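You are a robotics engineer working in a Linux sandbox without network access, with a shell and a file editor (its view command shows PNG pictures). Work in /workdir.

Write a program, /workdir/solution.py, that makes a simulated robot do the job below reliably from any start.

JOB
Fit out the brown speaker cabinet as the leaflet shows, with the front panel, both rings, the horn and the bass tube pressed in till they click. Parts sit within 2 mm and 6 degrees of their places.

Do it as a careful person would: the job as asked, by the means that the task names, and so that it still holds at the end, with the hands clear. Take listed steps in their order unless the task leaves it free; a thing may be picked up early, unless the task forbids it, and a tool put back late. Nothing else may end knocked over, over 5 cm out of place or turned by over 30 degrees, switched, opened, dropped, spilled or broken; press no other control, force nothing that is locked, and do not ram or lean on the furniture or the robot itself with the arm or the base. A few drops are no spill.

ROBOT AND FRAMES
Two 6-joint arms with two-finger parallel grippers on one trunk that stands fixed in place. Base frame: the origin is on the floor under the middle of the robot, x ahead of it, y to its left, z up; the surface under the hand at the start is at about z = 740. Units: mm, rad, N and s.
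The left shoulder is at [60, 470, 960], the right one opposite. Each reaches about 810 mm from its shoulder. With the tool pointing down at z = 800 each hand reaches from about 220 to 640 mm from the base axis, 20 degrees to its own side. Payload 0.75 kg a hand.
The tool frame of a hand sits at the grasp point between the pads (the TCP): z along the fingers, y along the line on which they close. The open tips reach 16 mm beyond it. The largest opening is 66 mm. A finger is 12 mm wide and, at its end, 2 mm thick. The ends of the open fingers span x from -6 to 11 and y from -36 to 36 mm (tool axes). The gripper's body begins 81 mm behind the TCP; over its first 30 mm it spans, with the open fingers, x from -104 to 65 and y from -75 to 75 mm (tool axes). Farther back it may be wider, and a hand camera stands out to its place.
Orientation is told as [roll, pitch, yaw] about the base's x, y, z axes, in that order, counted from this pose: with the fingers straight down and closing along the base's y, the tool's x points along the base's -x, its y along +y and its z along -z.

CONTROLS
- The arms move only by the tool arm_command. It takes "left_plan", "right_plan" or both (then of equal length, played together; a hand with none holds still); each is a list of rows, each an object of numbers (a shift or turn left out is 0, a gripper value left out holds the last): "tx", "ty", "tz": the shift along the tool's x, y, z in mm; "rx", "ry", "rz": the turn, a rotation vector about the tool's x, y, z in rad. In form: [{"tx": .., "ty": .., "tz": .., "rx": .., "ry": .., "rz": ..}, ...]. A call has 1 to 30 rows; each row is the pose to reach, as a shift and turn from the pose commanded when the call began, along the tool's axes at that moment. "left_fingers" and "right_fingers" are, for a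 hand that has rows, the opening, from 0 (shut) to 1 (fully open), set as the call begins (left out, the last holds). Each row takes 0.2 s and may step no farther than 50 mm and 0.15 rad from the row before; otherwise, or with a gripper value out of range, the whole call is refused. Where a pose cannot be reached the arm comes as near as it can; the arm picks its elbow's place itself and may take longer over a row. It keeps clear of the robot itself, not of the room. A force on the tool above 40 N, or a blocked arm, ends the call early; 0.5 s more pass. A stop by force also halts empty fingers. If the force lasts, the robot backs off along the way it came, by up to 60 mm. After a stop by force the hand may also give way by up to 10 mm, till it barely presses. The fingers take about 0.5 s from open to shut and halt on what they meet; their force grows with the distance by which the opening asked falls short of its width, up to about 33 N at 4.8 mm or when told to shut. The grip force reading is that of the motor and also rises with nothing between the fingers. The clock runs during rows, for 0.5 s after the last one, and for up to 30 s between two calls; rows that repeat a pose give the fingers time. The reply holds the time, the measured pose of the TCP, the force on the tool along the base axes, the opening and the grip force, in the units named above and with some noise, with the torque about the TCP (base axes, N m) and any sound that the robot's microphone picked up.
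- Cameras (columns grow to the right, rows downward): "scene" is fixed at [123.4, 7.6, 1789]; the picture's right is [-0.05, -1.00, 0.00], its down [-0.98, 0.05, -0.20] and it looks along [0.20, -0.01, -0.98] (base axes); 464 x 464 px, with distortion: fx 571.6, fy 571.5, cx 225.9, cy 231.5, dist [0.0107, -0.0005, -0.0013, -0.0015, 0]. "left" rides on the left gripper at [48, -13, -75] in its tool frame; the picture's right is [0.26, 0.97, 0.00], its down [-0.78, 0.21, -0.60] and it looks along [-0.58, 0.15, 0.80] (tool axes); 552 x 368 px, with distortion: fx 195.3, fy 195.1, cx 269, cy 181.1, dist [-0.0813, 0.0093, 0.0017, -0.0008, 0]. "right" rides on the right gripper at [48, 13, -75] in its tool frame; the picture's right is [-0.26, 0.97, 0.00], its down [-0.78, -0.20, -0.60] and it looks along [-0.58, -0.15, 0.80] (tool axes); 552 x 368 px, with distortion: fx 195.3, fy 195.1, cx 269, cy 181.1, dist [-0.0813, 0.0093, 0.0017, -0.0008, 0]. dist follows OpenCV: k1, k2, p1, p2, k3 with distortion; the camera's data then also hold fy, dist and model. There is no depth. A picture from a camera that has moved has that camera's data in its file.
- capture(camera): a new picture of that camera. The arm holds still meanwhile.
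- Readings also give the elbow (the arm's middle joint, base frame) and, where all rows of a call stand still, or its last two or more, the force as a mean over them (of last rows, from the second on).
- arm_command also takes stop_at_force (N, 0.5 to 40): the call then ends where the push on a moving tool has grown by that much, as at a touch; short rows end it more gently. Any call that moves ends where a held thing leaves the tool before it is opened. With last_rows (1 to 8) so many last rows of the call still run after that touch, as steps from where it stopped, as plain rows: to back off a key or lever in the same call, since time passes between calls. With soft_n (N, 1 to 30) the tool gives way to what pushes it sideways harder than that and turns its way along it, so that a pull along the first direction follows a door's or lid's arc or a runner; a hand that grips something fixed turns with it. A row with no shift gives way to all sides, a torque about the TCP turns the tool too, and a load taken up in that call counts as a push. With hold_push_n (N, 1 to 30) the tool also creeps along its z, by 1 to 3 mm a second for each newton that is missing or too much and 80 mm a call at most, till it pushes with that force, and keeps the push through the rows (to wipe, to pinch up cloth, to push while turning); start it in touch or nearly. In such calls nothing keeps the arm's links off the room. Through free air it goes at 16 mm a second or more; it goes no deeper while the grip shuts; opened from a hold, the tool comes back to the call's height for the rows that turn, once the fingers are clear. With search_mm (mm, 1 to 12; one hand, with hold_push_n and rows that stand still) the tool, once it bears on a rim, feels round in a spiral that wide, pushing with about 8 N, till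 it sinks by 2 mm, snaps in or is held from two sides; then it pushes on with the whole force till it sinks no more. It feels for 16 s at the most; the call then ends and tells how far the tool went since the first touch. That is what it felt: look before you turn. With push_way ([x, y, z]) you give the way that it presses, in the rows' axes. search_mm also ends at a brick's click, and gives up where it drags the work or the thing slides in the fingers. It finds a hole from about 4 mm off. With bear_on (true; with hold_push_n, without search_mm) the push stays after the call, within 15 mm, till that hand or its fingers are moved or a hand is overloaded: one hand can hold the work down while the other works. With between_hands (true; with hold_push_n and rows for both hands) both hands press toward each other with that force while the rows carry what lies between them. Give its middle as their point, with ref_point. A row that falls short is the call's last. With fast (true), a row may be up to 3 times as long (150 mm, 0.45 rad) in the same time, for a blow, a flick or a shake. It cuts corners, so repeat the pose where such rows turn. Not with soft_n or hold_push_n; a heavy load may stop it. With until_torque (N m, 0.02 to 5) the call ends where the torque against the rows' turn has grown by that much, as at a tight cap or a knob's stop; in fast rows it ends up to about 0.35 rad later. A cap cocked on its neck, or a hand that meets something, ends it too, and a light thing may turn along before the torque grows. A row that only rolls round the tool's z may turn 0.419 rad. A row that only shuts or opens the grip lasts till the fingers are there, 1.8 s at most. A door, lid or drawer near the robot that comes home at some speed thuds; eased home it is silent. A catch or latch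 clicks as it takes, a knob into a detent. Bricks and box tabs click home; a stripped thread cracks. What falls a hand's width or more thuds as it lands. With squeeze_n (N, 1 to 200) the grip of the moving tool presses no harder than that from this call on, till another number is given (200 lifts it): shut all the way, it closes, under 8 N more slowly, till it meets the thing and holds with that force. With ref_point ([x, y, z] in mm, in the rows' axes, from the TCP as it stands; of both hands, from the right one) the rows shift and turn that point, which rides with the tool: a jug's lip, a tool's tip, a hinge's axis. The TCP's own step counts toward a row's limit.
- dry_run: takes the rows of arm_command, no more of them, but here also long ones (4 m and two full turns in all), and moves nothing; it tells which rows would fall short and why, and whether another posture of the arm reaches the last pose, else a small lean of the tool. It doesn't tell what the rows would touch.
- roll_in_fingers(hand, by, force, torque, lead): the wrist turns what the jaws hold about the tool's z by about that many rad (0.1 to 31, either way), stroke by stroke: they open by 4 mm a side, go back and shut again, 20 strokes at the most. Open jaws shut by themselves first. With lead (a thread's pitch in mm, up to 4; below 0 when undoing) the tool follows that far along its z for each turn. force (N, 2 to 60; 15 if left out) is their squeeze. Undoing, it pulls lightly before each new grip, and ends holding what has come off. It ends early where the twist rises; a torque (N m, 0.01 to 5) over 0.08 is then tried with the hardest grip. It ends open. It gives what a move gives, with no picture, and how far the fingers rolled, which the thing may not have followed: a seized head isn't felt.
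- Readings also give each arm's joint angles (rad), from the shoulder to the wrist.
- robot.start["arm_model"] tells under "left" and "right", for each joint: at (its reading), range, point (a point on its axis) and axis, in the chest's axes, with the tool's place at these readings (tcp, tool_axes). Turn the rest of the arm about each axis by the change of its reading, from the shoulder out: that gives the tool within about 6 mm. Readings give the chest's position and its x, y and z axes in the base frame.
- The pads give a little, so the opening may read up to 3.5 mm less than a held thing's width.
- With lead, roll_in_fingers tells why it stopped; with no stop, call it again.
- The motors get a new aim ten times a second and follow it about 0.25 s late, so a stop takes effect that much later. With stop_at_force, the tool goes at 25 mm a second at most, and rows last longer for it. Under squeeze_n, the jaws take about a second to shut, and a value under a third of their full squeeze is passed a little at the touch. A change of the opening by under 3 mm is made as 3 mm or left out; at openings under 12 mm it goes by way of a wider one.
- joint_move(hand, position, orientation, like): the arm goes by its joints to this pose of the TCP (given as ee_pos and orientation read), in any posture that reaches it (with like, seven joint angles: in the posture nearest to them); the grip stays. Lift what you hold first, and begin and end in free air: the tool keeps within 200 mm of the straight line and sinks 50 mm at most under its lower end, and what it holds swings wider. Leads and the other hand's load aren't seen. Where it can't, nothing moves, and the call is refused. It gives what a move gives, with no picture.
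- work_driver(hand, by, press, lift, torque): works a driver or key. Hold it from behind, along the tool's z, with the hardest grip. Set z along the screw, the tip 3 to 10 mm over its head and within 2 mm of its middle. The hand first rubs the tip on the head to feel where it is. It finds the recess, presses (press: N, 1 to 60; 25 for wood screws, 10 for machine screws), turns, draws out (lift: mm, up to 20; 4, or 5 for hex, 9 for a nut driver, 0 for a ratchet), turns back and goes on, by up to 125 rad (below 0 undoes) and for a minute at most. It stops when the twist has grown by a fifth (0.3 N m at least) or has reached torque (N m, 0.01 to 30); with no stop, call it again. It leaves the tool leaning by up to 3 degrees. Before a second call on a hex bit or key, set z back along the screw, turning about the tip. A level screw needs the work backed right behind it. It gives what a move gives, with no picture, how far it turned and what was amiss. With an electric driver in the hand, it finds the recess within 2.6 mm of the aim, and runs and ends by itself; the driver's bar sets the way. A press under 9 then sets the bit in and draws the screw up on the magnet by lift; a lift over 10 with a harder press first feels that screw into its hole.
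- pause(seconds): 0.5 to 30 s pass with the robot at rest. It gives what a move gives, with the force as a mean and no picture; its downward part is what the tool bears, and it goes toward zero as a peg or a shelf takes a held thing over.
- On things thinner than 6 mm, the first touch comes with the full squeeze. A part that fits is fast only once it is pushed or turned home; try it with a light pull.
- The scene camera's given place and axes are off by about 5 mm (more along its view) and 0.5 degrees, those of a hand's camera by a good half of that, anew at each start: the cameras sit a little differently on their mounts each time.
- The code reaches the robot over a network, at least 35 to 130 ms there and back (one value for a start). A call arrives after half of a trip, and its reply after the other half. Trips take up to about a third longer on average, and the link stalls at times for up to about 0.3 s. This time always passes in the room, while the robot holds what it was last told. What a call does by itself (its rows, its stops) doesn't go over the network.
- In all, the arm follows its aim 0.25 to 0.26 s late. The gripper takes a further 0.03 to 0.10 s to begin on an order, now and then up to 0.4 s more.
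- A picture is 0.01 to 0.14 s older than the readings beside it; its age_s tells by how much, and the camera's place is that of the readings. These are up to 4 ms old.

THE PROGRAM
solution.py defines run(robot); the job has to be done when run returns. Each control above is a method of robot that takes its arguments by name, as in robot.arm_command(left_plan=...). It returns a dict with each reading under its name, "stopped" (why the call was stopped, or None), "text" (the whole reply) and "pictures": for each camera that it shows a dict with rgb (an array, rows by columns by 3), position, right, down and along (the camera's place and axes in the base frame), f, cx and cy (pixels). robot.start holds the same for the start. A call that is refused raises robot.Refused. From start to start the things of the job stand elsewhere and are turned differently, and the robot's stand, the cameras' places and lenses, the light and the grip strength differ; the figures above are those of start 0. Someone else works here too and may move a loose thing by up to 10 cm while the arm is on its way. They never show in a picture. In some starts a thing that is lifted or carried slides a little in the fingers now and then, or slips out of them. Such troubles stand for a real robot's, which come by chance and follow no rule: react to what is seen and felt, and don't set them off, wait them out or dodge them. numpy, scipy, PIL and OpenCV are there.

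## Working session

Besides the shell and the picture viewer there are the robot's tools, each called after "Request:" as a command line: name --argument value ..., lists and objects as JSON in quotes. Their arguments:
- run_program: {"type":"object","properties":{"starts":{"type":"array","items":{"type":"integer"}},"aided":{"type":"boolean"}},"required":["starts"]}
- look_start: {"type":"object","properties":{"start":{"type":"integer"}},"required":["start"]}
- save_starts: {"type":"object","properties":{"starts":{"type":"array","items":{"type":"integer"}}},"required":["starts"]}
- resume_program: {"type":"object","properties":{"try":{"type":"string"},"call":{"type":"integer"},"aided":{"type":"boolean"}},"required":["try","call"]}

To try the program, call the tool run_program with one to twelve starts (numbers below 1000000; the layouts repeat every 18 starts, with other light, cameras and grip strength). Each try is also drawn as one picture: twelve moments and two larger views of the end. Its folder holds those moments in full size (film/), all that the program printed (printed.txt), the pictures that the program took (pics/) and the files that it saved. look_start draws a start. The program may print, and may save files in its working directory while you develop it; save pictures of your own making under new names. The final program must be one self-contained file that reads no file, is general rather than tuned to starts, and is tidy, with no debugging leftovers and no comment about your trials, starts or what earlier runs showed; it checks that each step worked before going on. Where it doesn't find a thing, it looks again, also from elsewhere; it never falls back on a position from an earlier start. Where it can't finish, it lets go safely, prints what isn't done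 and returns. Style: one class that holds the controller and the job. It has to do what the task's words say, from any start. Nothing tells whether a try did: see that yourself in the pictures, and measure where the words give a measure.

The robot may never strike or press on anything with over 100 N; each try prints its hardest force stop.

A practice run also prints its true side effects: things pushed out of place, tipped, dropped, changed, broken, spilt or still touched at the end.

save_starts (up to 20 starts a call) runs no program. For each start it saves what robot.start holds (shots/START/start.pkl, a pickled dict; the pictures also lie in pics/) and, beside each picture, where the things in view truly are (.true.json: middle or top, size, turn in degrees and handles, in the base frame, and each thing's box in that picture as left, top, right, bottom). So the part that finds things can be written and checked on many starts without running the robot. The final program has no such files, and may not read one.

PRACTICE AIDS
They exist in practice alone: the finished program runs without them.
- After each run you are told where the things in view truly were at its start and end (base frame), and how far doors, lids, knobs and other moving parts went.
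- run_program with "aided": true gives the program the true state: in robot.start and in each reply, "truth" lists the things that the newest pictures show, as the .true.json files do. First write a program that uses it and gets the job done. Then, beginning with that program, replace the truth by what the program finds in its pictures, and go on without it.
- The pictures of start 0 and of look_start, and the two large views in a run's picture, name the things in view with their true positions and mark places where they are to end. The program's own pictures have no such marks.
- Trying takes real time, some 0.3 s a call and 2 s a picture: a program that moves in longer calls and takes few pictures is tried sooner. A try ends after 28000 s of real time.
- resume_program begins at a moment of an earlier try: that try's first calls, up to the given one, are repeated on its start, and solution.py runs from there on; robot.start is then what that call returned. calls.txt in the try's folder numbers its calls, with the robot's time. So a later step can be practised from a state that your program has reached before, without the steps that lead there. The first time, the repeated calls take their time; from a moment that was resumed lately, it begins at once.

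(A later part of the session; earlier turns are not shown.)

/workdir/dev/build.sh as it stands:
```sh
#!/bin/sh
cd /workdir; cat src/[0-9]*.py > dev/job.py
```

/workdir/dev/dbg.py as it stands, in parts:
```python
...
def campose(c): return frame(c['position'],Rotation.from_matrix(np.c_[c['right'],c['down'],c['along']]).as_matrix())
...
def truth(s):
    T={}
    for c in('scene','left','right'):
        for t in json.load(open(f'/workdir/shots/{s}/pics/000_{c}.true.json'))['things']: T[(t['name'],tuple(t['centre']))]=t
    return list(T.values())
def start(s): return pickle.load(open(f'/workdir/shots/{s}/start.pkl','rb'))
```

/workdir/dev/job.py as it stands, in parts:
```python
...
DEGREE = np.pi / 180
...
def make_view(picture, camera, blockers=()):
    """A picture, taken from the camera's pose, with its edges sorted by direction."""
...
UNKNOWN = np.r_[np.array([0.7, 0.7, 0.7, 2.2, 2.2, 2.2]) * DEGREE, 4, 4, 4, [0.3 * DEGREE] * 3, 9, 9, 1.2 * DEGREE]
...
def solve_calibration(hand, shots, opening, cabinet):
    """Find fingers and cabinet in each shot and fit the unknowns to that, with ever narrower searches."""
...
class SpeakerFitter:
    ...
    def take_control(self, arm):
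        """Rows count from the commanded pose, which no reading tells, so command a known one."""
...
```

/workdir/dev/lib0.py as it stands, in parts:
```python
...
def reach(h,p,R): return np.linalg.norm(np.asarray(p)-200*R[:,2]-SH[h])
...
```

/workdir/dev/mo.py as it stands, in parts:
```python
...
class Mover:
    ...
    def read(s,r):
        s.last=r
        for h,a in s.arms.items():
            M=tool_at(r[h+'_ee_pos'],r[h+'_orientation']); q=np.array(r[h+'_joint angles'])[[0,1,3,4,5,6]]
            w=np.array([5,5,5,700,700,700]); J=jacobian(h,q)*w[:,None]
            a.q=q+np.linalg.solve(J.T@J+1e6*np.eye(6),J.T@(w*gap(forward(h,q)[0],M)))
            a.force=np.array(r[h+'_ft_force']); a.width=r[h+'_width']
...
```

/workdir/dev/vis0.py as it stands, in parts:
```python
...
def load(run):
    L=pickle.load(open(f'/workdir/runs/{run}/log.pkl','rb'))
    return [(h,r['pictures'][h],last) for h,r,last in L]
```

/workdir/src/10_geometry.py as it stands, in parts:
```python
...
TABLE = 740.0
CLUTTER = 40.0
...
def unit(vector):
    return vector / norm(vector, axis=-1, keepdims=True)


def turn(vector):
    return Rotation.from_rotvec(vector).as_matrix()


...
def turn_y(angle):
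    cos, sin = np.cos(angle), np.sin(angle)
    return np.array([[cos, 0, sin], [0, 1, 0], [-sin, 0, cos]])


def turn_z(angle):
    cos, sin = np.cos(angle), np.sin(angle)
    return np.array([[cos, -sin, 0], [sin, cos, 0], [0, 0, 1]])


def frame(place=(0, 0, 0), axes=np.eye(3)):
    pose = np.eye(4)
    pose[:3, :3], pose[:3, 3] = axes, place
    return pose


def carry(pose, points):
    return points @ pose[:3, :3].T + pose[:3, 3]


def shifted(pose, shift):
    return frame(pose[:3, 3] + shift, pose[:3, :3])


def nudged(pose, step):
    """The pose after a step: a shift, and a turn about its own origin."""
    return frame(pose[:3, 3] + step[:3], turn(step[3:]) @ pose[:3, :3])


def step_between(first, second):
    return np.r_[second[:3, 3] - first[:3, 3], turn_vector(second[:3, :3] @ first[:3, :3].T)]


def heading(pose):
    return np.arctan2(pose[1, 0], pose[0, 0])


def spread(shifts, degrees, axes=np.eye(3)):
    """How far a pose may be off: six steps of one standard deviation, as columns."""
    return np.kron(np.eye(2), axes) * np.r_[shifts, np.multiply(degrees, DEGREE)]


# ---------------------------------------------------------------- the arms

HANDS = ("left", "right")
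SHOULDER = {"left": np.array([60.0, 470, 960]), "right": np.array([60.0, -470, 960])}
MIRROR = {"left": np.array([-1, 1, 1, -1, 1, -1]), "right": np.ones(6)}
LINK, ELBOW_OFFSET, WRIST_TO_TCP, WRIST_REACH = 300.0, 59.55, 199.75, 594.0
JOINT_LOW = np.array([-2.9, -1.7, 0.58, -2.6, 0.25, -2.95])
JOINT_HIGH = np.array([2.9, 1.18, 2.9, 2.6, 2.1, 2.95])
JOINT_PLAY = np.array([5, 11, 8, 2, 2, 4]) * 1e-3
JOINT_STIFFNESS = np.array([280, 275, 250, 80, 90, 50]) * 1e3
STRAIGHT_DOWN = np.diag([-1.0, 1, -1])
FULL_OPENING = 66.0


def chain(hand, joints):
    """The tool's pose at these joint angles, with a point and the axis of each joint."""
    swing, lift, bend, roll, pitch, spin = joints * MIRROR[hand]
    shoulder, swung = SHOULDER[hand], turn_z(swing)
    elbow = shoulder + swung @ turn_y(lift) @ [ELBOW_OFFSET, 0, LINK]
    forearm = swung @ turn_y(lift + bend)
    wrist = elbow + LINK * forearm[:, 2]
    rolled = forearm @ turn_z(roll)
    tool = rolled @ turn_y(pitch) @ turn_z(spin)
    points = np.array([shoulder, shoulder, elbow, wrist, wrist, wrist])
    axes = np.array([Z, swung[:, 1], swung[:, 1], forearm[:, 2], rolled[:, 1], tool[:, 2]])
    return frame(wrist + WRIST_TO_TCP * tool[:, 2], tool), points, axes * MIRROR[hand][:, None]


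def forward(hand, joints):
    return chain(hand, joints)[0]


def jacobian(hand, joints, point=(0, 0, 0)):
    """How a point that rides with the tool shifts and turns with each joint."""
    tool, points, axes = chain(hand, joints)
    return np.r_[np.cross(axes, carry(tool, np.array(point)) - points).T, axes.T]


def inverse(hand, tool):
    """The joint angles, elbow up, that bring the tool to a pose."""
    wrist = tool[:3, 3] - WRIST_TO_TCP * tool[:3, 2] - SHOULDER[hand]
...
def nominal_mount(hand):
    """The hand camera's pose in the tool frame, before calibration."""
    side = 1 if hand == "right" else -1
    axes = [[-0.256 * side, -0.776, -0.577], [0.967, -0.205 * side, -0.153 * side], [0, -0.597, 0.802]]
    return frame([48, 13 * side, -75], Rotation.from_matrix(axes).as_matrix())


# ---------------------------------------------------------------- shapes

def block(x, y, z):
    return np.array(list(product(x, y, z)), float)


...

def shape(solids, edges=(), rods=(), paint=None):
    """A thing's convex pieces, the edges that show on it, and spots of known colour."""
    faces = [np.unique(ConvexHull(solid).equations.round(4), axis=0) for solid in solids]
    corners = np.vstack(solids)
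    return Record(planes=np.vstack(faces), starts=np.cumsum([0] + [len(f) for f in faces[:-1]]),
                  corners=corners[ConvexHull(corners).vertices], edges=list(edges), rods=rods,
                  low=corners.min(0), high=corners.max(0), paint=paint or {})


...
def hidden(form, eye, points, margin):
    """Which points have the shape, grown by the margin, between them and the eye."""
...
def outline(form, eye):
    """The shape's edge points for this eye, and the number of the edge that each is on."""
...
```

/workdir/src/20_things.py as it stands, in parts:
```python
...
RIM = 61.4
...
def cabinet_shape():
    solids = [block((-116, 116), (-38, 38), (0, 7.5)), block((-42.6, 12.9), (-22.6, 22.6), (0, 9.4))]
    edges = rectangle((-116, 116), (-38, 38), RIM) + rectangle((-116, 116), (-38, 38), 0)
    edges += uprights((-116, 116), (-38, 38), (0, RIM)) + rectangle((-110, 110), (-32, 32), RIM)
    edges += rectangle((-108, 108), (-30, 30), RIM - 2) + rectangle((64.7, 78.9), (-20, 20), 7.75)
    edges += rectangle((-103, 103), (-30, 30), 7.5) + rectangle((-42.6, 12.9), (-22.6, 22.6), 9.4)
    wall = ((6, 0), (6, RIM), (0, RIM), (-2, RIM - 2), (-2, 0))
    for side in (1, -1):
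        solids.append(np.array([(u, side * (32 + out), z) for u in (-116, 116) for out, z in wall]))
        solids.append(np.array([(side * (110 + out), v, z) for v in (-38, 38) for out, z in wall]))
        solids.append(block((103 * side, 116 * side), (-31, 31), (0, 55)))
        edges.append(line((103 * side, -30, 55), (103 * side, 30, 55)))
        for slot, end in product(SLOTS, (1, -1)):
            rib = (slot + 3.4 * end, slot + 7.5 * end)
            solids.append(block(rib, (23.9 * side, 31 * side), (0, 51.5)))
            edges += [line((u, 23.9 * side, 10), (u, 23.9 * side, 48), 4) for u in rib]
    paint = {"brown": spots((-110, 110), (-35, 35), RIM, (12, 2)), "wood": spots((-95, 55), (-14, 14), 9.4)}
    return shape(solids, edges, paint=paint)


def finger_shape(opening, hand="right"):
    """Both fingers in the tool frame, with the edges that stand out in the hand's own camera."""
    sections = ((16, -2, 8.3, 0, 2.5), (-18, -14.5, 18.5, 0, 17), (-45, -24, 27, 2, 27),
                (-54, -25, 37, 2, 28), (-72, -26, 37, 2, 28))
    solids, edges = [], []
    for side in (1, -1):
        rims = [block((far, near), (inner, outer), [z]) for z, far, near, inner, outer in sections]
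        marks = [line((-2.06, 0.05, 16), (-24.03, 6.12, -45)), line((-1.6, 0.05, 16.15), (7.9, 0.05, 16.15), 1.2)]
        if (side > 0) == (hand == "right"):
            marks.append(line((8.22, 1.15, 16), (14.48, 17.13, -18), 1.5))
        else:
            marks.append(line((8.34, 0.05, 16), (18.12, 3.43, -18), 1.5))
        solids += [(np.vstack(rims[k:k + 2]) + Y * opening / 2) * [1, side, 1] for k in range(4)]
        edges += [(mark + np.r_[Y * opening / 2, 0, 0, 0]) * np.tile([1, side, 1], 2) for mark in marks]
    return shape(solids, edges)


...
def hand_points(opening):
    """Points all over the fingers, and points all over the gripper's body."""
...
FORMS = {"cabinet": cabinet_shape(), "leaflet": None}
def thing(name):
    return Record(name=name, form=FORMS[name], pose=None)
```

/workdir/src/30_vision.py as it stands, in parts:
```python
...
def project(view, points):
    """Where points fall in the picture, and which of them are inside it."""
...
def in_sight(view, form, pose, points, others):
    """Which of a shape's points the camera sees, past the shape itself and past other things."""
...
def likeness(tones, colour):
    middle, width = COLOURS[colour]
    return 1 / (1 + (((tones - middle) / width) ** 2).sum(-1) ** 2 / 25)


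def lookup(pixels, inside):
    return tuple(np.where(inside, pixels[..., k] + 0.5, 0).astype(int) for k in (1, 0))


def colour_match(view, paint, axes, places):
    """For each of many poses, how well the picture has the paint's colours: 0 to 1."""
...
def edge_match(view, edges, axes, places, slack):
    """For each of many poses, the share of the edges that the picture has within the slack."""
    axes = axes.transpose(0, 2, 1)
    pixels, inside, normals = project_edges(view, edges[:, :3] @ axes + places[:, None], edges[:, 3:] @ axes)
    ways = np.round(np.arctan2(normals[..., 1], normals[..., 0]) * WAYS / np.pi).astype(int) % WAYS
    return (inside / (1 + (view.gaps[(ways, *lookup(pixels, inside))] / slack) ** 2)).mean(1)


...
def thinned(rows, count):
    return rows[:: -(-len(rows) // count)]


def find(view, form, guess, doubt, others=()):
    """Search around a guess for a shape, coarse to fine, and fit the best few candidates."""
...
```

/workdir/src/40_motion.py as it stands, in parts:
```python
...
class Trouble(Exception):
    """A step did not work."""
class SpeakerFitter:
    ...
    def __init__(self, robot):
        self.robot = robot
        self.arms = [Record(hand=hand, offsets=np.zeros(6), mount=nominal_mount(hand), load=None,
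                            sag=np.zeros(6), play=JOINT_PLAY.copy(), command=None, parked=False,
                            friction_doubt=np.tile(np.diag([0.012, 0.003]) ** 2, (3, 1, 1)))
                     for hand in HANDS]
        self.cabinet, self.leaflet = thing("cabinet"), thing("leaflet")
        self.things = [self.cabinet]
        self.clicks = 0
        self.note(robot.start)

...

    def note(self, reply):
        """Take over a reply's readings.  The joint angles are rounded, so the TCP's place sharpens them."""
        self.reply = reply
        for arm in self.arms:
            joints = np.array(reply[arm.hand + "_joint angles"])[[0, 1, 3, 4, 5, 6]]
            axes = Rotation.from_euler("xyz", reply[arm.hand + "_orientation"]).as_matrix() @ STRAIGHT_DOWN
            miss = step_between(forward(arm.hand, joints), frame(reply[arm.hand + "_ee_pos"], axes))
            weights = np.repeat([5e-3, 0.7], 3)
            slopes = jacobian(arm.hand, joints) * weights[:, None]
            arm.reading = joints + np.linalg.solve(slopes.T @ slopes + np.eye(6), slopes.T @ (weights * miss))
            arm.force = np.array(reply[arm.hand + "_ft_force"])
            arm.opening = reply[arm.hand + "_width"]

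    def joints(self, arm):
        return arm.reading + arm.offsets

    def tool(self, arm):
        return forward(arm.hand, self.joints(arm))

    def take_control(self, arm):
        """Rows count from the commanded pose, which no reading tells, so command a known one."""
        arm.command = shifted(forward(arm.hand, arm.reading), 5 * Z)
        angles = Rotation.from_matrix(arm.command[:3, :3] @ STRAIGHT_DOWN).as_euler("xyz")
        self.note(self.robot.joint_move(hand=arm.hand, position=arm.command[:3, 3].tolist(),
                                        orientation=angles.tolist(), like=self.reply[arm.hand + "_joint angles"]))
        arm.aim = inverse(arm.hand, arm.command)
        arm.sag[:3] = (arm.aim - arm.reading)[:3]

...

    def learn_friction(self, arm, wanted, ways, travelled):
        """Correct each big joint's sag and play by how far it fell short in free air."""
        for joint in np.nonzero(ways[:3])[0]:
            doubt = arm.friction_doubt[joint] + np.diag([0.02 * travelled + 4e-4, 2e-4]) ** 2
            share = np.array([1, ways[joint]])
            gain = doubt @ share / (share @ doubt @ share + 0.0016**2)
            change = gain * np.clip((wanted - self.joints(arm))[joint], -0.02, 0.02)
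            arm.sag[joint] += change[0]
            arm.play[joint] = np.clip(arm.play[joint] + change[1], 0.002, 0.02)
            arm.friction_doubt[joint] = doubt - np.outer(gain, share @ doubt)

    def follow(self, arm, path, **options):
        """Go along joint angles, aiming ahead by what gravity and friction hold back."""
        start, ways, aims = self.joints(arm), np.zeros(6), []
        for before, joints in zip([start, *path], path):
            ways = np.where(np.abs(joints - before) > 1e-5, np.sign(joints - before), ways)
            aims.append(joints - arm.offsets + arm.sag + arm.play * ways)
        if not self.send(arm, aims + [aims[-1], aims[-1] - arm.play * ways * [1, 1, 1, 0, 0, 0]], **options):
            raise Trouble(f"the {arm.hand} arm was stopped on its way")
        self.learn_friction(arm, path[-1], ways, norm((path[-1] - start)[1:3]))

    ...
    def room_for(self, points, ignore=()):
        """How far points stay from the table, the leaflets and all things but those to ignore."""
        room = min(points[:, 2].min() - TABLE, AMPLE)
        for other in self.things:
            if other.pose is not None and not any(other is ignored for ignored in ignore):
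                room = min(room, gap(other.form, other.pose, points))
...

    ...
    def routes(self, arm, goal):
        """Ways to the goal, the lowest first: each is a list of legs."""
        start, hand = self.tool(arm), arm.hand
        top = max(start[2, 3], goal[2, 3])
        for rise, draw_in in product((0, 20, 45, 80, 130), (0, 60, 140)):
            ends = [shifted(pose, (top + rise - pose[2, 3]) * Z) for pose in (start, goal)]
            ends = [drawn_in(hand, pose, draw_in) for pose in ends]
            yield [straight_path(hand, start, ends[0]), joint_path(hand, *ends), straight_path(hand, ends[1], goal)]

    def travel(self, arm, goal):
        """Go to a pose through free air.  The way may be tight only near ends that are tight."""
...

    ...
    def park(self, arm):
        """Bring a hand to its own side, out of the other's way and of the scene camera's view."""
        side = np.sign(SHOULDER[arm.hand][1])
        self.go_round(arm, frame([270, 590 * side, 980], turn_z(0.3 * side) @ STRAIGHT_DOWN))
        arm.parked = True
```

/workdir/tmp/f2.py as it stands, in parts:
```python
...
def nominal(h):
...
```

View /workdir/tmp/a.png

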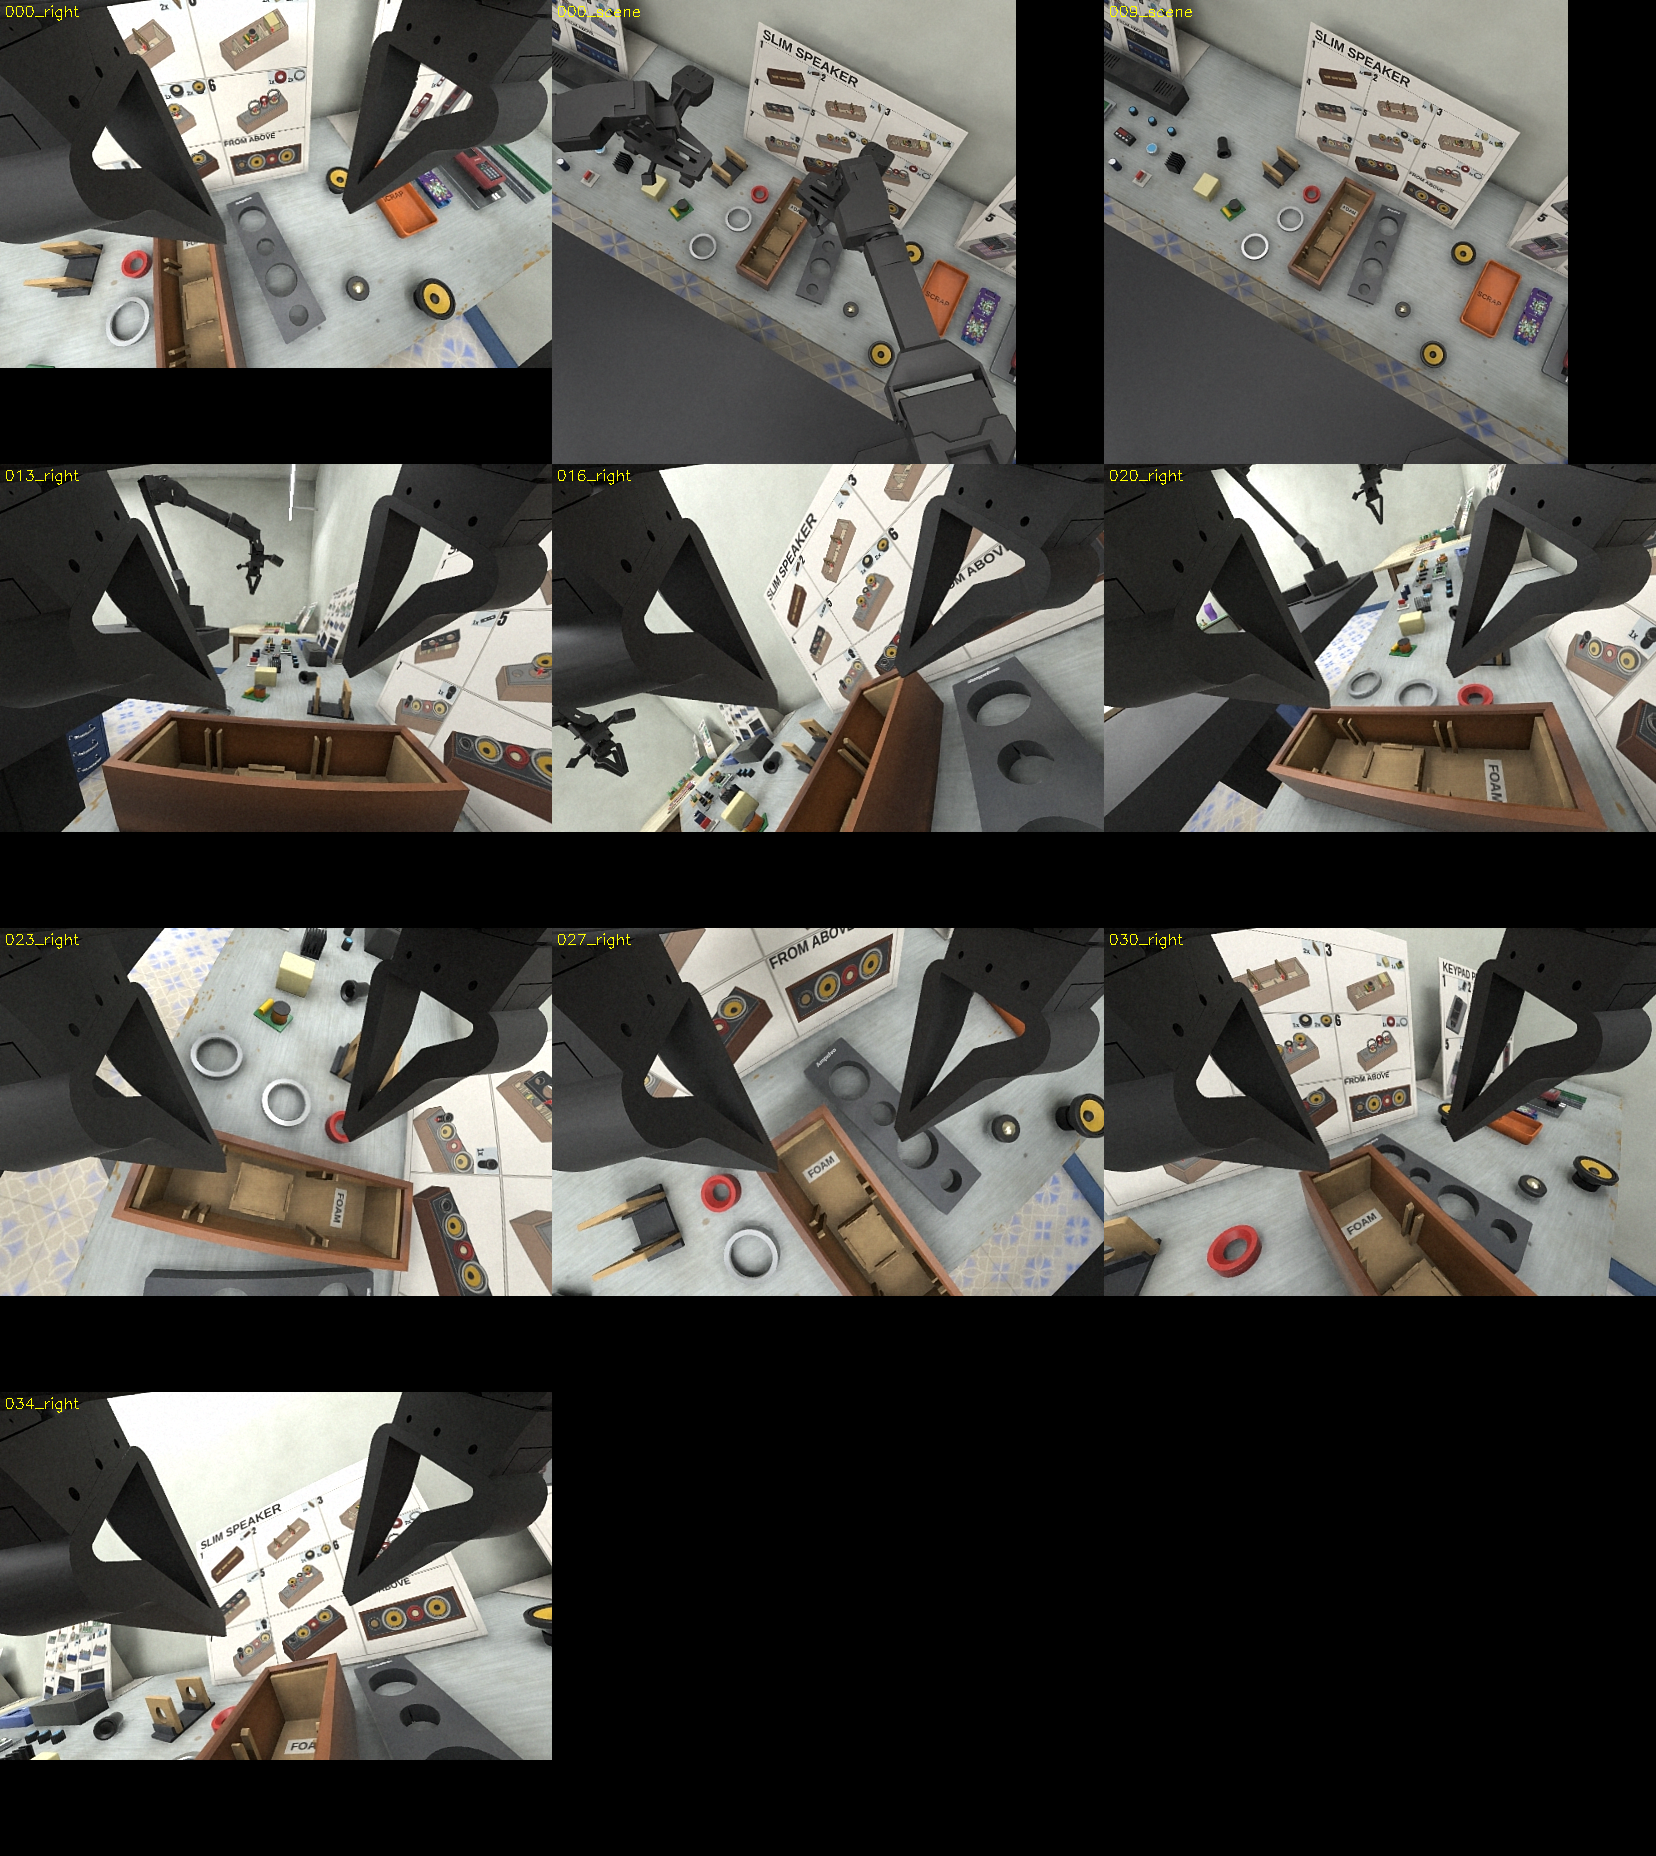

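```bash
cd /workdir; cat > tmp/k2.py <<'E'
import sys; sys.path.insert(0,'/workdir/dev')
from dbg import *
L=pickle.load(open('runs/013_start2/log.pkl','rb'))
for sel,cab in((slice(0,4),L['cabinet']),(slice(4,7),shifted(L['cabinet'],[-49,-14,0])),(slice(0,7),L['cabinet'])):
    shots=[Record(reading=s['reading'],view=make_view(s['pic'],np.eye(4))) for s in L['shots'][sel]]
    t=time.time(); r=solve_calibration('right',shots,66,cab); print(time.time()-t,np.array(r.misses),r.offsets/DEGREE,step_between(nominal_mount('right'),r.mount)*[1,1,1,57,57,57],r.cabinet[:3,3],heading(r.cabinet)/DEGREE); print('  sd',np.sqrt(np.diag(r.covariance))*UNKNOWN*np.r_[[57]*6,1,1,1,57,57,57,1,1,57])
E
python3 tmp/k2.py
```

```text
3.16816782951355 [0.93 0.92 1.   1.14] [-0.31 -0.02 -0.13  2.2   2.23  3.91] [ 0.67  2.25 -1.68 -0.06 -0.2   0.06] [390.91 -44.17 740.  ] -1.0099591534472914
  sd [0.51 0.13 0.15 0.1  0.12 0.33 0.47 0.7  0.71 0.16 0.11 0.3  3.86 3.02 0.53]
1.864988088607788 [0.63 0.48 0.64] [-0.38  0.06 -0.19  2.22  2.31  3.76] [-0.39  2.21 -1.95 -0.01  0.01  0.06] [342.67 -57.94 740.  ] -0.5854825737264477
  sd [0.52 0.13 0.16 0.11 0.12 0.34 0.6  0.96 0.81 0.17 0.14 0.3  3.8  2.8  0.54]
6.380279779434204 [ 5.71  4.16  1.8   5.59 19.92 14.96] [-0.33  0.19 -0.35  2.41  1.84  3.79] [ 2.04  5.66 -3.24 -0.32 -0.03  0.05] [389.48 -45.63 740.  ] -0.9832592972779989
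  sd [0.51 0.2  0.24 0.13 0.14 0.42 0.72 0.88 1.05 0.19 0.15 0.3  3.93 3.14 0.58]
```

```bash
cd /workdir; python3 - <<'E'
p='/workdir/src/10_geometry.py'; s=open(p).read()
a=s.index('# ---------------------------------------------------------------- the arms'); b=s.index('# ---------------------------------------------------------------- shapes')
s=s[:a]+'''# ---------------------------------------------------------------- the arms

LINK, ELBOW_OFFSET, WRIST_TO_TCP, WRIST_REACH = 300.0, 59.55, 199.75, 594.0
JOINT_LOW = np.array([-2.9, -1.7, 0.58, -2.6, 0.25, -2.95])
JOINT_HIGH = np.array([2.9, 1.18, 2.9, 2.6, 2.1, 2.95])
JOINT_PLAY = np.array([5, 11, 8, 2, 2, 4]) * 1e-3
JOINT_STIFFNESS = np.array([280, 275, 250, 80, 90, 50]) * 1e3
STRAIGHT_DOWN = np.diag([-1.0, 1, -1])
FULL_OPENING = 66.0

# What calibration finds, and how large it may be: the joints' offsets, the camera's seat, the shoulder's place.
RIG_ERRORS = np.r_[np.multiply([1.2, 0.5, 0.5, 2.2, 2.2, 2.2], DEGREE), 4, 4, 4, [0.3 * DEGREE] * 3, 8, 8, 1.5]


def make_rig(hand, errors=0 * RIG_ERRORS):
    """An arm's geometry, with its errors given as shares of their usual sizes."""
    side, errors = 1 if hand == "right" else -1, errors * RIG_ERRORS
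    axes = [[-0.256 * side, -0.776, -0.577], [0.967, -0.205 * side, -0.153 * side], [0, -0.597, 0.802]]
    mount = frame([48, 13 * side, -75], Rotation.from_matrix(axes).as_matrix())
    return Record(mirror=np.array([side, 1, 1, side, 1, side]), offsets=errors[:6],
                  mount=nudged(mount, errors[6:12]), shoulder=[60, -470 * side, 960] + errors[12:])


def chain(rig, joints):
    """The tool's pose at these joint readings, with a point and the axis of each joint."""
    swing, lift, bend, roll, pitch, spin = (joints + rig.offsets) * rig.mirror
    swung = turn_z(swing)
    elbow = rig.shoulder + swung @ turn_y(lift) @ [ELBOW_OFFSET, 0, LINK]
    forearm = swung @ turn_y(lift + bend)
    wrist = elbow + LINK * forearm[:, 2]
    rolled = forearm @ turn_z(roll)
    tool = rolled @ turn_y(pitch) @ turn_z(spin)
    points = np.array([rig.shoulder, rig.shoulder, elbow, wrist, wrist, wrist])
    axes = np.array([Z, swung[:, 1], swung[:, 1], forearm[:, 2], rolled[:, 1], tool[:, 2]])
    return frame(wrist + WRIST_TO_TCP * tool[:, 2], tool), points, axes * rig.mirror[:, None]


def forward(rig, joints):
    return chain(rig, joints)[0]


def jacobian(rig, joints, point=(0, 0, 0)):
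    """How a point that rides with the tool shifts and turns with each joint."""
    tool, points, axes = chain(rig, joints)
    return np.r_[np.cross(axes, carry(tool, np.array(point)) - points).T, axes.T]


def inverse(rig, tool):
    """The joint readings, elbow up, that bring the tool to a pose."""
    wrist = tool[:3, 3] - WRIST_TO_TCP * tool[:3, 2] - rig.shoulder
    upper, crook = np.hypot(LINK, ELBOW_OFFSET), np.arctan2(ELBOW_OFFSET, LINK)
    bend = np.arccos(np.clip((wrist @ wrist - upper**2 - LINK**2) / (2 * upper * LINK), -1, 1))
    swing = np.arctan2(wrist[1], wrist[0])
    lift = np.arctan2(norm(wrist[:2]), wrist[2])
    lift -= np.arctan2(LINK * np.sin(bend), upper + LINK * np.cos(bend))
    rest = (turn_z(swing) @ turn_y(lift + bend)).T @ tool[:3, :3]
    roll, spin = np.arctan2(rest[1, 2], rest[0, 2]), np.arctan2(rest[2, 1], -rest[2, 0])
    pitch = np.arccos(np.clip(rest[2, 2], -1, 1))
    return np.array([swing, lift - crook, bend + crook, roll, pitch, spin]) * rig.mirror - rig.offsets


def joint_margin(rig, joints):
    """How far the joints stay from the ends of their travel."""
    return np.minimum(joints * rig.mirror - JOINT_LOW, JOINT_HIGH - joints * rig.mirror).min()


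def drawn_in(rig, tool, by):
    """The pose moved toward the shoulder by so much, and farther if it is out of reach."""
    wrist = tool[:3, 3] - WRIST_TO_TCP * tool[:3, 2] - rig.shoulder
    out = norm(wrist[:2])
    by = max(min(by, out - 250), out - np.sqrt(max(WRIST_REACH**2 - wrist[2] ** 2, 1)), 0)
    return shifted(tool, -by * unit(wrist * [1, 1, 0]))


def eased(step, pace):
    """Shares of a step, one for each row, that start and stop softly."""
    count = int(1.5 * max(norm(step[:3]) / pace, norm(step[3:]) / 0.12) + 1.9)
    share = np.arange(1, count + 1) / count
    return share**2 * (3 - 2 * share)


def straight_path(rig, start, goal, pace=30):
    step = step_between(start, goal)
    return [inverse(rig, nudged(start, share * step)) for share in eased(step, pace)]


def joint_path(rig, start, goal, pace=38):
    first, last = inverse(rig, start), inverse(rig, goal)
    step = np.r_[goal[:3, 3] - start[:3, 3], np.abs(last - first).max(), 0, 0]
    return [first + share * (last - first) for share in eased(step, pace)]


'''+s[b:]
open(p,'w').write(s)

p='/workdir/src/30_vision.py'; s=open(p).read()
s=s.rstrip()+'''


def search(view, form, rest, area, others=(), count=5):
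    """Search an area of the table for a shape that rests so.  Gives the likely places, fitted, the best first."""
    above = carry(inv(rest), 1000 * Z)
    edges = outline(form, above)[0]
    edges = thinned(edges[~hidden(form, above, edges[:, :3], -0.35)], 70)
    paint = {colour: spots[~hidden(form, above, spots, -0.35)] for colour, spots in form.paint.items()}
    paint = {colour: thinned(spots, 12) for colour, spots in paint.items() if len(spots)}
    colour, spots = next(iter(paint.items()))
    spots = carry(rest, spots)
    cells = np.stack(np.meshgrid(*(np.arange(*span, 2.0) for span in area), TABLE + spots[:, 2].mean()), -1).reshape(-1, 3)
    pixels, inside = project(view, cells)
    odds = inside * likeness(view.tones[lookup(pixels, inside)], colour) ** 2
    if odds.sum() < 1:
        return []
    chance, radius = np.random.default_rng(0), norm(form.high[:2])
    angles = chance.uniform(-np.pi, np.pi, 15000)
    places = cells[chance.choice(len(cells), len(angles), p=odds / odds.sum())]
    places -= (turn(angles[:, None] * Z) @ spots[chance.choice(len(spots), len(angles)), :, None])[..., 0]
    places[:, 2] = TABLE
    for blur in (4, 2.5, 1.5):
        axes = turn(angles[:, None] * Z)
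        poses = axes @ rest[:3, :3], places + axes @ rest[:3, 3]
        slack = 0.6 + blur * view.lens[0] / norm(places - view.camera[:3, 3], axis=1)[:, None]
        order = np.argsort(-edge_match(view, edges, *poses, slack) * (0.15 + colour_match(view, paint, *poses)))
        kinds = np.c_[places[order, :2] / 25, angles[order] * (form.turns > 0)] // 1
        best = order[np.sort(np.unique(kinds, axis=0, return_index=True)[1])[:60]]
        jitter = chance.normal(size=(60, len(best), 3)) * blur * (np.arange(60) > 0)[:, None, None]
        places, angles = (places[best] + jitter * [1, 1, 0]).reshape(-1, 3), (angles[best] + 1.5 * jitter[..., 2] / radius).ravel()
    guesses = []
    for place, angle in zip(places[:len(best)], angles):
        if len(guesses) < count and all(norm(place - other[:3, 3]) > 15 for other in guesses):
            guesses.append(frame(place, turn_z(angle)))
    doubt = spread([2.5, 2.5, 1], [0.3, 0.3, min(120 / radius, 8)])
    fits = [find(view, form, guess @ rest @ frame(axes=turn_z(half)), doubt, others)
            for guess in guesses for half in (0, np.pi)[:1 + (form.turns == 1)]]
    return sorted(filter(None, fits), key=lambda found: -found.quality)


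'''
open(p,'w').write(s)
p='/workdir/src/10_geometry.py'; s=open(p).read()
s=s.replace('''def shape(solids, edges=(), rods=(), paint=None):
    """A thing's convex pieces, the edges that show on it, and spots of known colour."""''','''def shape(solids, edges=(), rods=(), paint=None, turns=1):
    """A thing's convex pieces, the edges that show on it, and spots of known colour.

    It looks the same at so many turns about its z axis; 0 stands for a round thing.
    """''').replace("paint=paint or {})","paint=paint or {}, turns=turns)")
open(p,'w').write(s)

p='/workdir/src/40_motion.py'; s=open(p).read()
s=s.replace('''Record(hand=hand, offsets=np.zeros(6), mount=nominal_mount(hand), load=None,
                            sag=np.zeros(6), play=JOINT_PLAY.copy(), command=None, parked=False,
''','''Record(hand=hand, nominal=make_rig(hand), rig=make_rig(hand), load=None, parked=False,
                            sag=np.zeros(6), play=JOINT_PLAY.copy(), view=make_view(robot.start["pictures"][hand], None),
''').replace('for hand in HANDS]','for hand in ("right", "left")]')
s=s.replace('''    def joints(self, arm):
        return arm.reading + arm.offsets

''','').replace('self.joints(arm)','arm.joints').replace('arm.reading','arm.joints').replace(' - arm.offsets','')
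a=s.index('    def note'); b=s.index('    def learn_friction')
mid=s[a:b].replace('forward(arm.hand,','forward(arm.nominal,').replace('jacobian(arm.hand,','jacobian(arm.nominal,').replace('inverse(arm.hand,','inverse(arm.nominal,').replace('return forward(arm.nominal,','return forward(arm.rig,')
tail=s[b:].replace('(arm.hand, ','(arm.rig, ').replace('start, hand = self.tool(arm), arm.hand','start, rig = self.tool(arm), arm.rig').replace('(hand, ','(rig, ').replace('np.sign(SHOULDER[arm.hand][1])','np.sign(arm.rig.shoulder[1])')
open(p,'w').write(s[:a]+mid+tail)
E
cat > src/35_calibration.py <<'E'
# ---------------------------------------------------------------- calibration


def expected(hand, errors, joints, cabinet):
    """The cabinet's pose in the camera's frame at these joint readings; with none, that of the fingers."""
    rig = make_rig(hand, errors)
    return inv(rig.mount) if joints is None else inv(forward(rig, joints) @ rig.mount) @ cabinet


def sensitivity(hand, errors, joints, cabinet):
    pose = expected(hand, errors, joints, cabinet)
    return np.array([step_between(pose, expected(hand, errors + step, joints, cabinet))
                     for step in np.eye(len(errors)) * 0.01]).T / 0.01


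def root(covariance):
    sizes, ways = np.linalg.eigh(covariance)
    return ways * np.sqrt(np.maximum(sizes, 0))


def most_telling(hand, poses, cabinet, count):
    """Of many viewpoints, the few that tell most about an arm's errors."""
    rig, gains = make_rig(hand), []
    for pose in poses:
        away = norm(pose[:3, 3] - cabinet[:3, 3]) / 100 + 0.7
        slopes = sensitivity(hand, 0 * RIG_ERRORS, inverse(rig, pose), cabinet)
        slopes /= np.repeat([0.3 * away, 0.1 * DEGREE * away], 3)[:, None]
        gains.append(slopes.T @ slopes)
    certainty, chosen = np.eye(len(RIG_ERRORS)), []
    for _ in range(min(count, len(poses))):
        best = max(set(range(len(poses))) - set(chosen), key=lambda k: np.linalg.slogdet(certainty + gains[k])[1])
        chosen.append(best)
        certainty = certainty + gains[best]
    return sorted((poses[k] for k in chosen), key=lambda pose: inverse(rig, pose)[5])


def solve_calibration(hand, shots, opening, cabinet):
    """Find fingers and cabinet in each shot and fit the arm's errors to that, with ever narrower searches.

    Gives the arm's geometry and the number of views of the cabinet that agree with it.
    """
    errors, fingers = 0 * RIG_ERRORS, finger_shape(opening, hand)
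    unknown, unsteady = np.eye(len(errors)), spread([0.4] * 3, [0.15] * 3) ** 2

    def misses(errors):
        return np.array([weight @ step_between(expected(hand, errors, joints, cabinet), pose)
                         for joints, pose, weight in sightings]).reshape(-1, 6)

    for width in (0.15, 0.03, 0):
        sightings = []
        for shot, form in product(shots, (fingers, FORMS["cabinet"])):
            joints = None if form is fingers else shot.joints
            slopes = sensitivity(hand, errors, joints, cabinet)
            doubt = root(slopes @ unknown @ slopes.T + 9 * unsteady)
            found = find(shot.view, form, expected(hand, errors, joints, cabinet), doubt)
            if found and form is fingers:
                shot.view.blockers = [(fingers, found.pose)]
            if found and found.quality > 0.4:
                sightings.append((joints, found.pose, inv(root(found.covariance + unsteady))))
        for scale in (20, 6, 3):
            trust = 1 / np.hypot(1, norm(misses(errors), axis=1, keepdims=True) / scale)
            solution = least_squares(lambda errors: np.r_[(trust * misses(errors)).ravel(), errors], errors, max_nfev=4)
            errors = solution.x
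        unknown = 4 * inv(solution.jac.T @ solution.jac) + width**2 * np.eye(len(errors))
    agreeing = [norm(miss) < 3.5 for miss, sighting in zip(misses(errors), sightings) if sighting[0] is not None]
    return make_rig(hand, errors), sum(agreeing)


E
cat > src/50_sight.py <<'E'
    # ------------------------------------------------------------ looking

    def snapshot(self, camera):
        return self.robot.capture(camera=camera)["pictures"][camera]

    def from_pose(self, arm, view, tool, opening):
        """A view as a hand's camera has it with the tool at this pose."""
        blockers = [(finger_shape(round(opening, 1), arm.hand), tool)]
        return Record(**{**vars(view), "camera": tool @ arm.rig.mount, "blockers": blockers})

    def look(self, arm):
        return self.from_pose(arm, make_view(self.snapshot(arm.hand), None), self.tool(arm), arm.opening)

    def look_from_above(self):
        for arm in self.arms:
            if not arm.parked:
                self.park(arm)
        picture = self.snapshot("scene")
        axes = Rotation.from_matrix(np.c_[picture["right"], picture["down"], picture["along"]]).as_matrix()
        return make_view(picture, frame(picture["position"], axes))

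    def viewpoints(self, arm, point, distances, room, tilts=(0, 0.25, 0.5, 0.75)):
        """Free poses in reach from which a hand's camera sees a point, clear of the fingers."""
        outward = np.arctan2(*(point - arm.rig.shoulder)[1::-1])
        for away, tilt, lean, spin in product(distances, tilts, (0, -0.4, 0.4), (0, -0.6, 0.6, -1.2, 1.2)):
            axes = turn_z(outward) @ turn(lean * X) @ turn_y(-tilt) @ turn_z(spin) @ STRAIGHT_DOWN
            tool = frame(point - axes @ (arm.rig.mount[:3, 3] + away * unit(np.array([-0.2, 0, 1]))), axes)
            if joint_margin(arm.rig, inverse(arm.rig, tool)) > 0.08:
                points = carry(tool, np.vstack(hand_points(FULL_OPENING)))
                if self.room_for(points - (room - 20) * Z) > 20 and points[:, 2].min() > TABLE + CLUTTER + room:
                    yield tool

    def calibrate(self, arm):
        """Find an arm's errors from views of the cabinet and the fingertips."""
        cabinet, rim = self.cabinet.pose, spots((-116, 116), (-38, 38), RIM + 1, (9, 3))
        poses = [pose for pose in self.viewpoints(arm, carry(cabinet, RIM * Z), (170, 220, 280, 350, 430), 45)
                 if in_sight(self.from_pose(arm, arm.view, pose, FULL_OPENING), self.cabinet.form, cabinet, rim, ()).mean() > 0.8]
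        shots = []
        for pose in most_telling(arm.hand, poses, cabinet, 6):
            self.travel(arm, pose)
            shots.append(Record(joints=arm.joints, view=make_view(self.snapshot(arm.hand), np.eye(4))))
        rig, agreeing = solve_calibration(arm.hand, shots, arm.opening, cabinet)
        if agreeing < 5:
            raise Trouble(f"the {arm.hand} camera's views of the cabinet don't agree")
        arm.rig = rig

E
sed -i 's/^def finger_shape(opening, hand="right"):/@cache\ndef finger_shape(opening, hand):/' src/20_things.py
sed -i 's/paint = {"brown": spots((-110, 110), (-35, 35), RIM, (12, 2)), "wood": spots((-95, 55), (-14, 14), 9.4)}/paint = {"brown": spots((-110, 110), (-35, 35), RIM, (11, 2)), "wood": spots((-95, 55), (-14, 14), 9.4)}/' src/20_things.py
sh dev/build.sh
cat > tmp/s4.py <<'E'
import sys; sys.path.insert(0,'/workdir/dev')
from dbg import *
L=pickle.load(open('runs/013_start2/log.pkl','rb'))
for s,pic in [(2,L['scene'])]+[(s,start(s)['pictures']['scene']) for s in(1,4,6,9,10,11,15,17)]:
    v=make_view(pic,campose(pic)); t=time.time(); R=search(v,FORMS['cabinet'],frame(),((230,700),(-500,400)),count=3); c=[t for t in truth(s) if 'speaker cab' in t['name']][0]
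    print(s,c['centre'],c['yaw']+90,'%.1fs'%(time.time()-t),*['(%.0f %.0f %.0f %.1f q%.2f c%.2f)'%(*r.pose[:3,3],heading(r.pose)/DEGREE,r.quality,r.colour) for r in R[:3]])
E
python3 tmp/s4.py
```

```text
2 [401.0, -48.0, 771.0] -1.0 2.0s (395 -37 745 -1.2 q0.82 c0.87) (395 -37 745 178.8 q0.70 c0.82) (378 -36 742 -1.0 q0.51 c0.81)
1 [404.0, -158.0, 771.0] -4.0 2.2s (407 -169 742 -3.8 q0.83 c0.90) (407 -169 742 176.2 q0.65 c0.84) (430 -171 742 176.2 q0.53 c0.88)
4 [408.0, -143.0, 771.0] -3.0 1.9s (408 -147 738 -2.1 q0.79 c0.85) (408 -147 738 177.9 q0.66 c0.80) (430 -148 738 177.9 q0.57 c0.83)
6 [495.0, -159.0, 771.0] -2.0 1.9s (503 -157 735 -2.5 q0.80 c0.83) (503 -157 735 177.5 q0.63 c0.78) (529 -159 740 177.6 q0.45 c0.75)
9 [471.0, -146.0, 771.0] -3.0 1.8s (473 -131 742 -3.4 q0.87 c0.88) (473 -131 742 176.5 q0.69 c0.83) (445 -129 740 176.5 q0.53 c0.78)
10 [421.0, -96.0, 771.0] 8.0 1.9s (428 -110 740 7.8 q0.71 c0.89) (428 -110 740 -172.1 q0.56 c0.83) (405 -113 740 -172.2 q0.47 c0.81)
11 [438.0, -215.0, 771.0] -2.0 1.6s (436 -228 744 -2.3 q0.71 c0.89) (435 -228 744 177.6 q0.61 c0.84) (426 -228 741 -2.3 q0.51 c0.85)
15 [392.0, -105.0, 771.0] -2.0 2.0s (393 -114 737 -2.1 q0.62 c0.79) (387 -114 738 177.9 q0.51 c0.73) (354 -113 739 177.9 q0.50 c0.75)
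17 [378.0, -92.0, 771.0] 5.0 2.1s (379 -90 742 4.9 q0.78 c0.75) (379 -91 742 -175.2 q0.62 c0.70) (341 -94 740 -175.2 q0.45 c0.71)
```

```bash
cd /workdir; cat > solution.py <<'E'
import sys,os,pickle; sys.path.insert(0,'/workdir/dev')
from dbg import *
class Dev(SpeakerFitter):
    shots=[]; tag=''
    def snapshot(s,cam):
        p=super().snapshot(cam); arm=s.arms[cam=='left']; s.shots.append(dict(tag=s.tag,hand=cam,pic=p,joints=arm.joints,opening=arm.opening)); return p
def run(robot):
    k=int(os.getcwd().split('start')[-1])%18; T=truth(k); d=Dev(robot)
    for t in T:
        P=frame([*t['centre'][:2],740],turn_z(t['yaw']*DEGREE)); a,b,c=t['size']
        if 'speaker cab' in t['name']: d.cabinet.pose=C0=P@frame(axes=turn_z(np.pi/2))
        elif 'speaker leaf' in t['name']: d.leaflet.pose=P@frame(axes=turn_z(np.pi/2))@frame([-63,0,0])
        else:
            if 'tube' in t['name']: a=b=46
            d.things.append(Record(name=t['name'],pose=P,form=shape([block((-a/2,a/2),(-b/2,b/2),(0,t['foot_top_z'][1]-740))])))
    try:
        for arm in d.arms: d.take_control(arm)
        v=d.look_from_above(); f=search(v,FORMS['cabinet'],frame(),((230,700),(-500,400)),count=2)[0]; off=(C0-f.pose)[:3,3]
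        for arm in d.arms:
            d.tag='cal'
            for attempt in range(3):
                try: d.calibrate(arm); break
                except Trouble as e:
                    print(e); f=search(d.look_from_above(),FORMS['cabinet'],frame(),((230,700),(-500,400)),count=2)[0]; d.cabinet.pose=frame([*(f.pose[:3,3]+off)[:2],740],turn_z(heading(f.pose)))
            print(arm.hand,'offsets',arm.rig.offsets/DEGREE,'mount',step_between(arm.nominal.mount,arm.rig.mount)*[1,1,1,57,57,57],arm.rig.shoulder)
            done=set()
            for t in d.things[1:]:
                n=t.name.split()[-1]
                if n in done or n in('tray','sink','fuse') or (t.pose[1,3]>0)!=(arm.hand=='left'): continue
                done.add(n); d.tag=n
                for pt in ([carry(t.pose,np.array([0,v,12.])) for v in(-70,70)] if n=='panel' else [carry(t.pose,t.form.high*Z*.6)]):
                    C=[]
                    for away,tilt,lean,spin in product((100,115,135),(0,.4,.8,1.0),(0,-.5,.5,-.9,.9),(0,-.8,.8,-1.5,1.5,2.4,-2.4)):
                        out=np.arctan2(*(pt-arm.rig.shoulder)[1::-1]); A=turn_z(out)@turn(lean*X)@turn_y(-tilt)@turn_z(spin)@STRAIGHT_DOWN
                        M=frame(pt-A@(arm.rig.mount[:3,3]+away*unit(np.array([-.25,0,1]))),A)
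                        if joint_margin(arm.rig,inverse(arm.rig,M))<.1: continue
                        f,b=[carry(M,p) for p in hand_points(66)]
                        if d.room_for(f)>14 and d.room_for(b)>20 and b[:,2].min()>790 and f[:,2].min()>765: C.append((away,M,unit(carry(M,arm.rig.mount[:3,3])-pt)))
                    ch=[]
                    for i in range(min(len(C),5 if n=='panel' else 8)):
                        ch.append(max(C,key=lambda c:min([norm(c[2]-o[2]) for o in ch]+[1])-.005*c[0]-.1*c[2][2]))
                    for c in sorted(ch,key=lambda c:inverse(arm.rig,c[1])[5]):
                        try: d.travel(arm,c[1])
                        except Trouble as e: print(n,e); continue
                        d.snapshot(arm.hand)
                    print(n,len(C),end='; ')
        d.look_from_above()
    finally:
        pickle.dump(dict(shots=d.shots,rig={a.hand:a.rig for a in d.arms},cabinet=d.cabinet.pose),open('log.pkl','wb'))
E
```

```text
(no output)
```

Request:
run_program --starts '[3]'

```text
start 3: the program crashed; ended at 140 s after 49 calls; force stops 0; side effects: none; picture: runs/014_start3/film.png
truly, at the start (base frame, mm): brown speaker cabinet middle [427.0, -9.0, 771.0], turned -91.0 degrees; green crossover board middle [363.0, 205.0, 751.0], turned -172.0 degrees; foam block middle [299.0, 267.0, 758.0], turned -96.0 degrees; cabinet brace middle [485.0, 229.0, 768.0], turned -82.0 degrees; cabinet brace middle [532.0, 236.0, 768.0], turned -82.0 degrees; woofer middle [380.0, -250.0, 756.0], turned 68.0 degrees; woofer middle [495.0, -265.0, 756.0], turned 95.0 degrees; tweeter middle [289.0, -254.0, 752.0], turned -166.0 degrees; grey front panel middle [395.0, -135.0, 748.0], turned -78.0 degrees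; silver trim ring middle [295.0, 81.0, 745.0], turned -98.0 degrees; silver trim ring middle [390.0, 122.0, 745.0], turned -101.0 degrees; red tweeter horn middle [468.0, 134.0, 747.0], turned -111.0 degrees; black bass tube middle [295.0, 178.0, 754.0], turned 102.0 degrees; orange scrap tray middle [445.0, -350.0, 751.0], turned -90.0 degrees; speaker leaflet middle [631.0, 30.0, 887.0], turned -90.0 degrees; brace stand middle [508.0, 232.0, 748.0], turned -82.0 degrees
truly, at the end (base frame, mm): brown speaker cabinet middle [427.0, -9.0, 771.0], turned -91.0 degrees; green crossover board middle [363.0, 205.0, 751.0], turned -172.0 degrees; foam block middle [299.0, 267.0, 758.0], turned -96.0 degrees; cabinet brace middle [485.0, 229.0, 768.0], turned -82.0 degrees; cabinet brace middle [532.0, 236.0, 768.0], turned -82.0 degrees; woofer middle [380.0, -250.0, 756.0], turned 68.0 degrees; woofer middle [495.0, -265.0, 756.0], turned 95.0 degrees; tweeter middle [289.0, -254.0, 752.0], turned -166.0 degrees; grey front panel middle [395.0, -135.0, 748.0], turned -78.0 degrees; silver trim ring middle [295.0, 81.0, 745.0], turned -98.0 degrees; silver trim ring middle [390.0, 122.0, 745.0], turned -101.0 degrees; red tweeter horn middle [468.0, 134.0, 747.0], turned -111.0 degrees; black bass tube middle [295.0, 178.0, 754.0], turned 102.0 degrees; orange scrap tray middle [445.0, -350.0, 751.0], turned -90.0 degrees; blue capacitor middle [305.0, 565.0, 756.0], turned -55.0 degrees; blue capacitor middle [305.0, 510.0, 756.0], turned -140.0 degrees
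right offsets [ 0.33  0.05  0.34 -1.47  0.85  1.99] mount [ 5.17  4.21 -3.53  0.12 -0.16  0.02] [  64.31 -468.13  959.78]
woofer 18; tweeter the right arm was stopped on its way
Traceback (most recent call last):
  File "solution.py", line 43, in run
    try: d.travel(arm,c[1])
         ~~~~~~~~^^^^^^^^^^
  File "/workdir/dev/job.py", line 795, in travel
    self.go_round(arm, goal)
    ~~~~~~~~~~~~~^^^^^^^^^^^
  File "/workdir/dev/job.py", line 804, in go_round
    return self.follow(arm, path)
           ~~~~~~~~~~~^^^^^^^^^^^
  File "/workdir/dev/job.py", line 714, in follow
    if not self.send(arm, aims + [aims[-1], aims[-1] - arm.play * ways * [1, 1, 1, 0, 0, 0]], **options):
           ~~~~~~~~~^^^^^^^^^^^^^^^^^^^^^^^^^^^^^^^^^^^^^^^^^^^^^^^^^^^^^^^^^^^^^^^^^^^^^^^^^^^^^^^^^^^^
  File "/workdir/dev/job.py", line 691, in send
    self.take_control(arm)
    ~~~~~~~~~~~~~~~~~^^^^^
  File "/workdir/dev/job.py", line 670, in take_control
    self.note(self.robot.joint_move(hand=arm.hand, position=arm.command[:3, 3].tolist(),
              ~~~~~~~~~~~~~~~~~~~~~^^^^^^^^^^^^^^^^^^^^^^^^^^^^^^^^^^^^^^^^^^^^^^^^^^^^^
Refused: it found no way there; nothing moved
```

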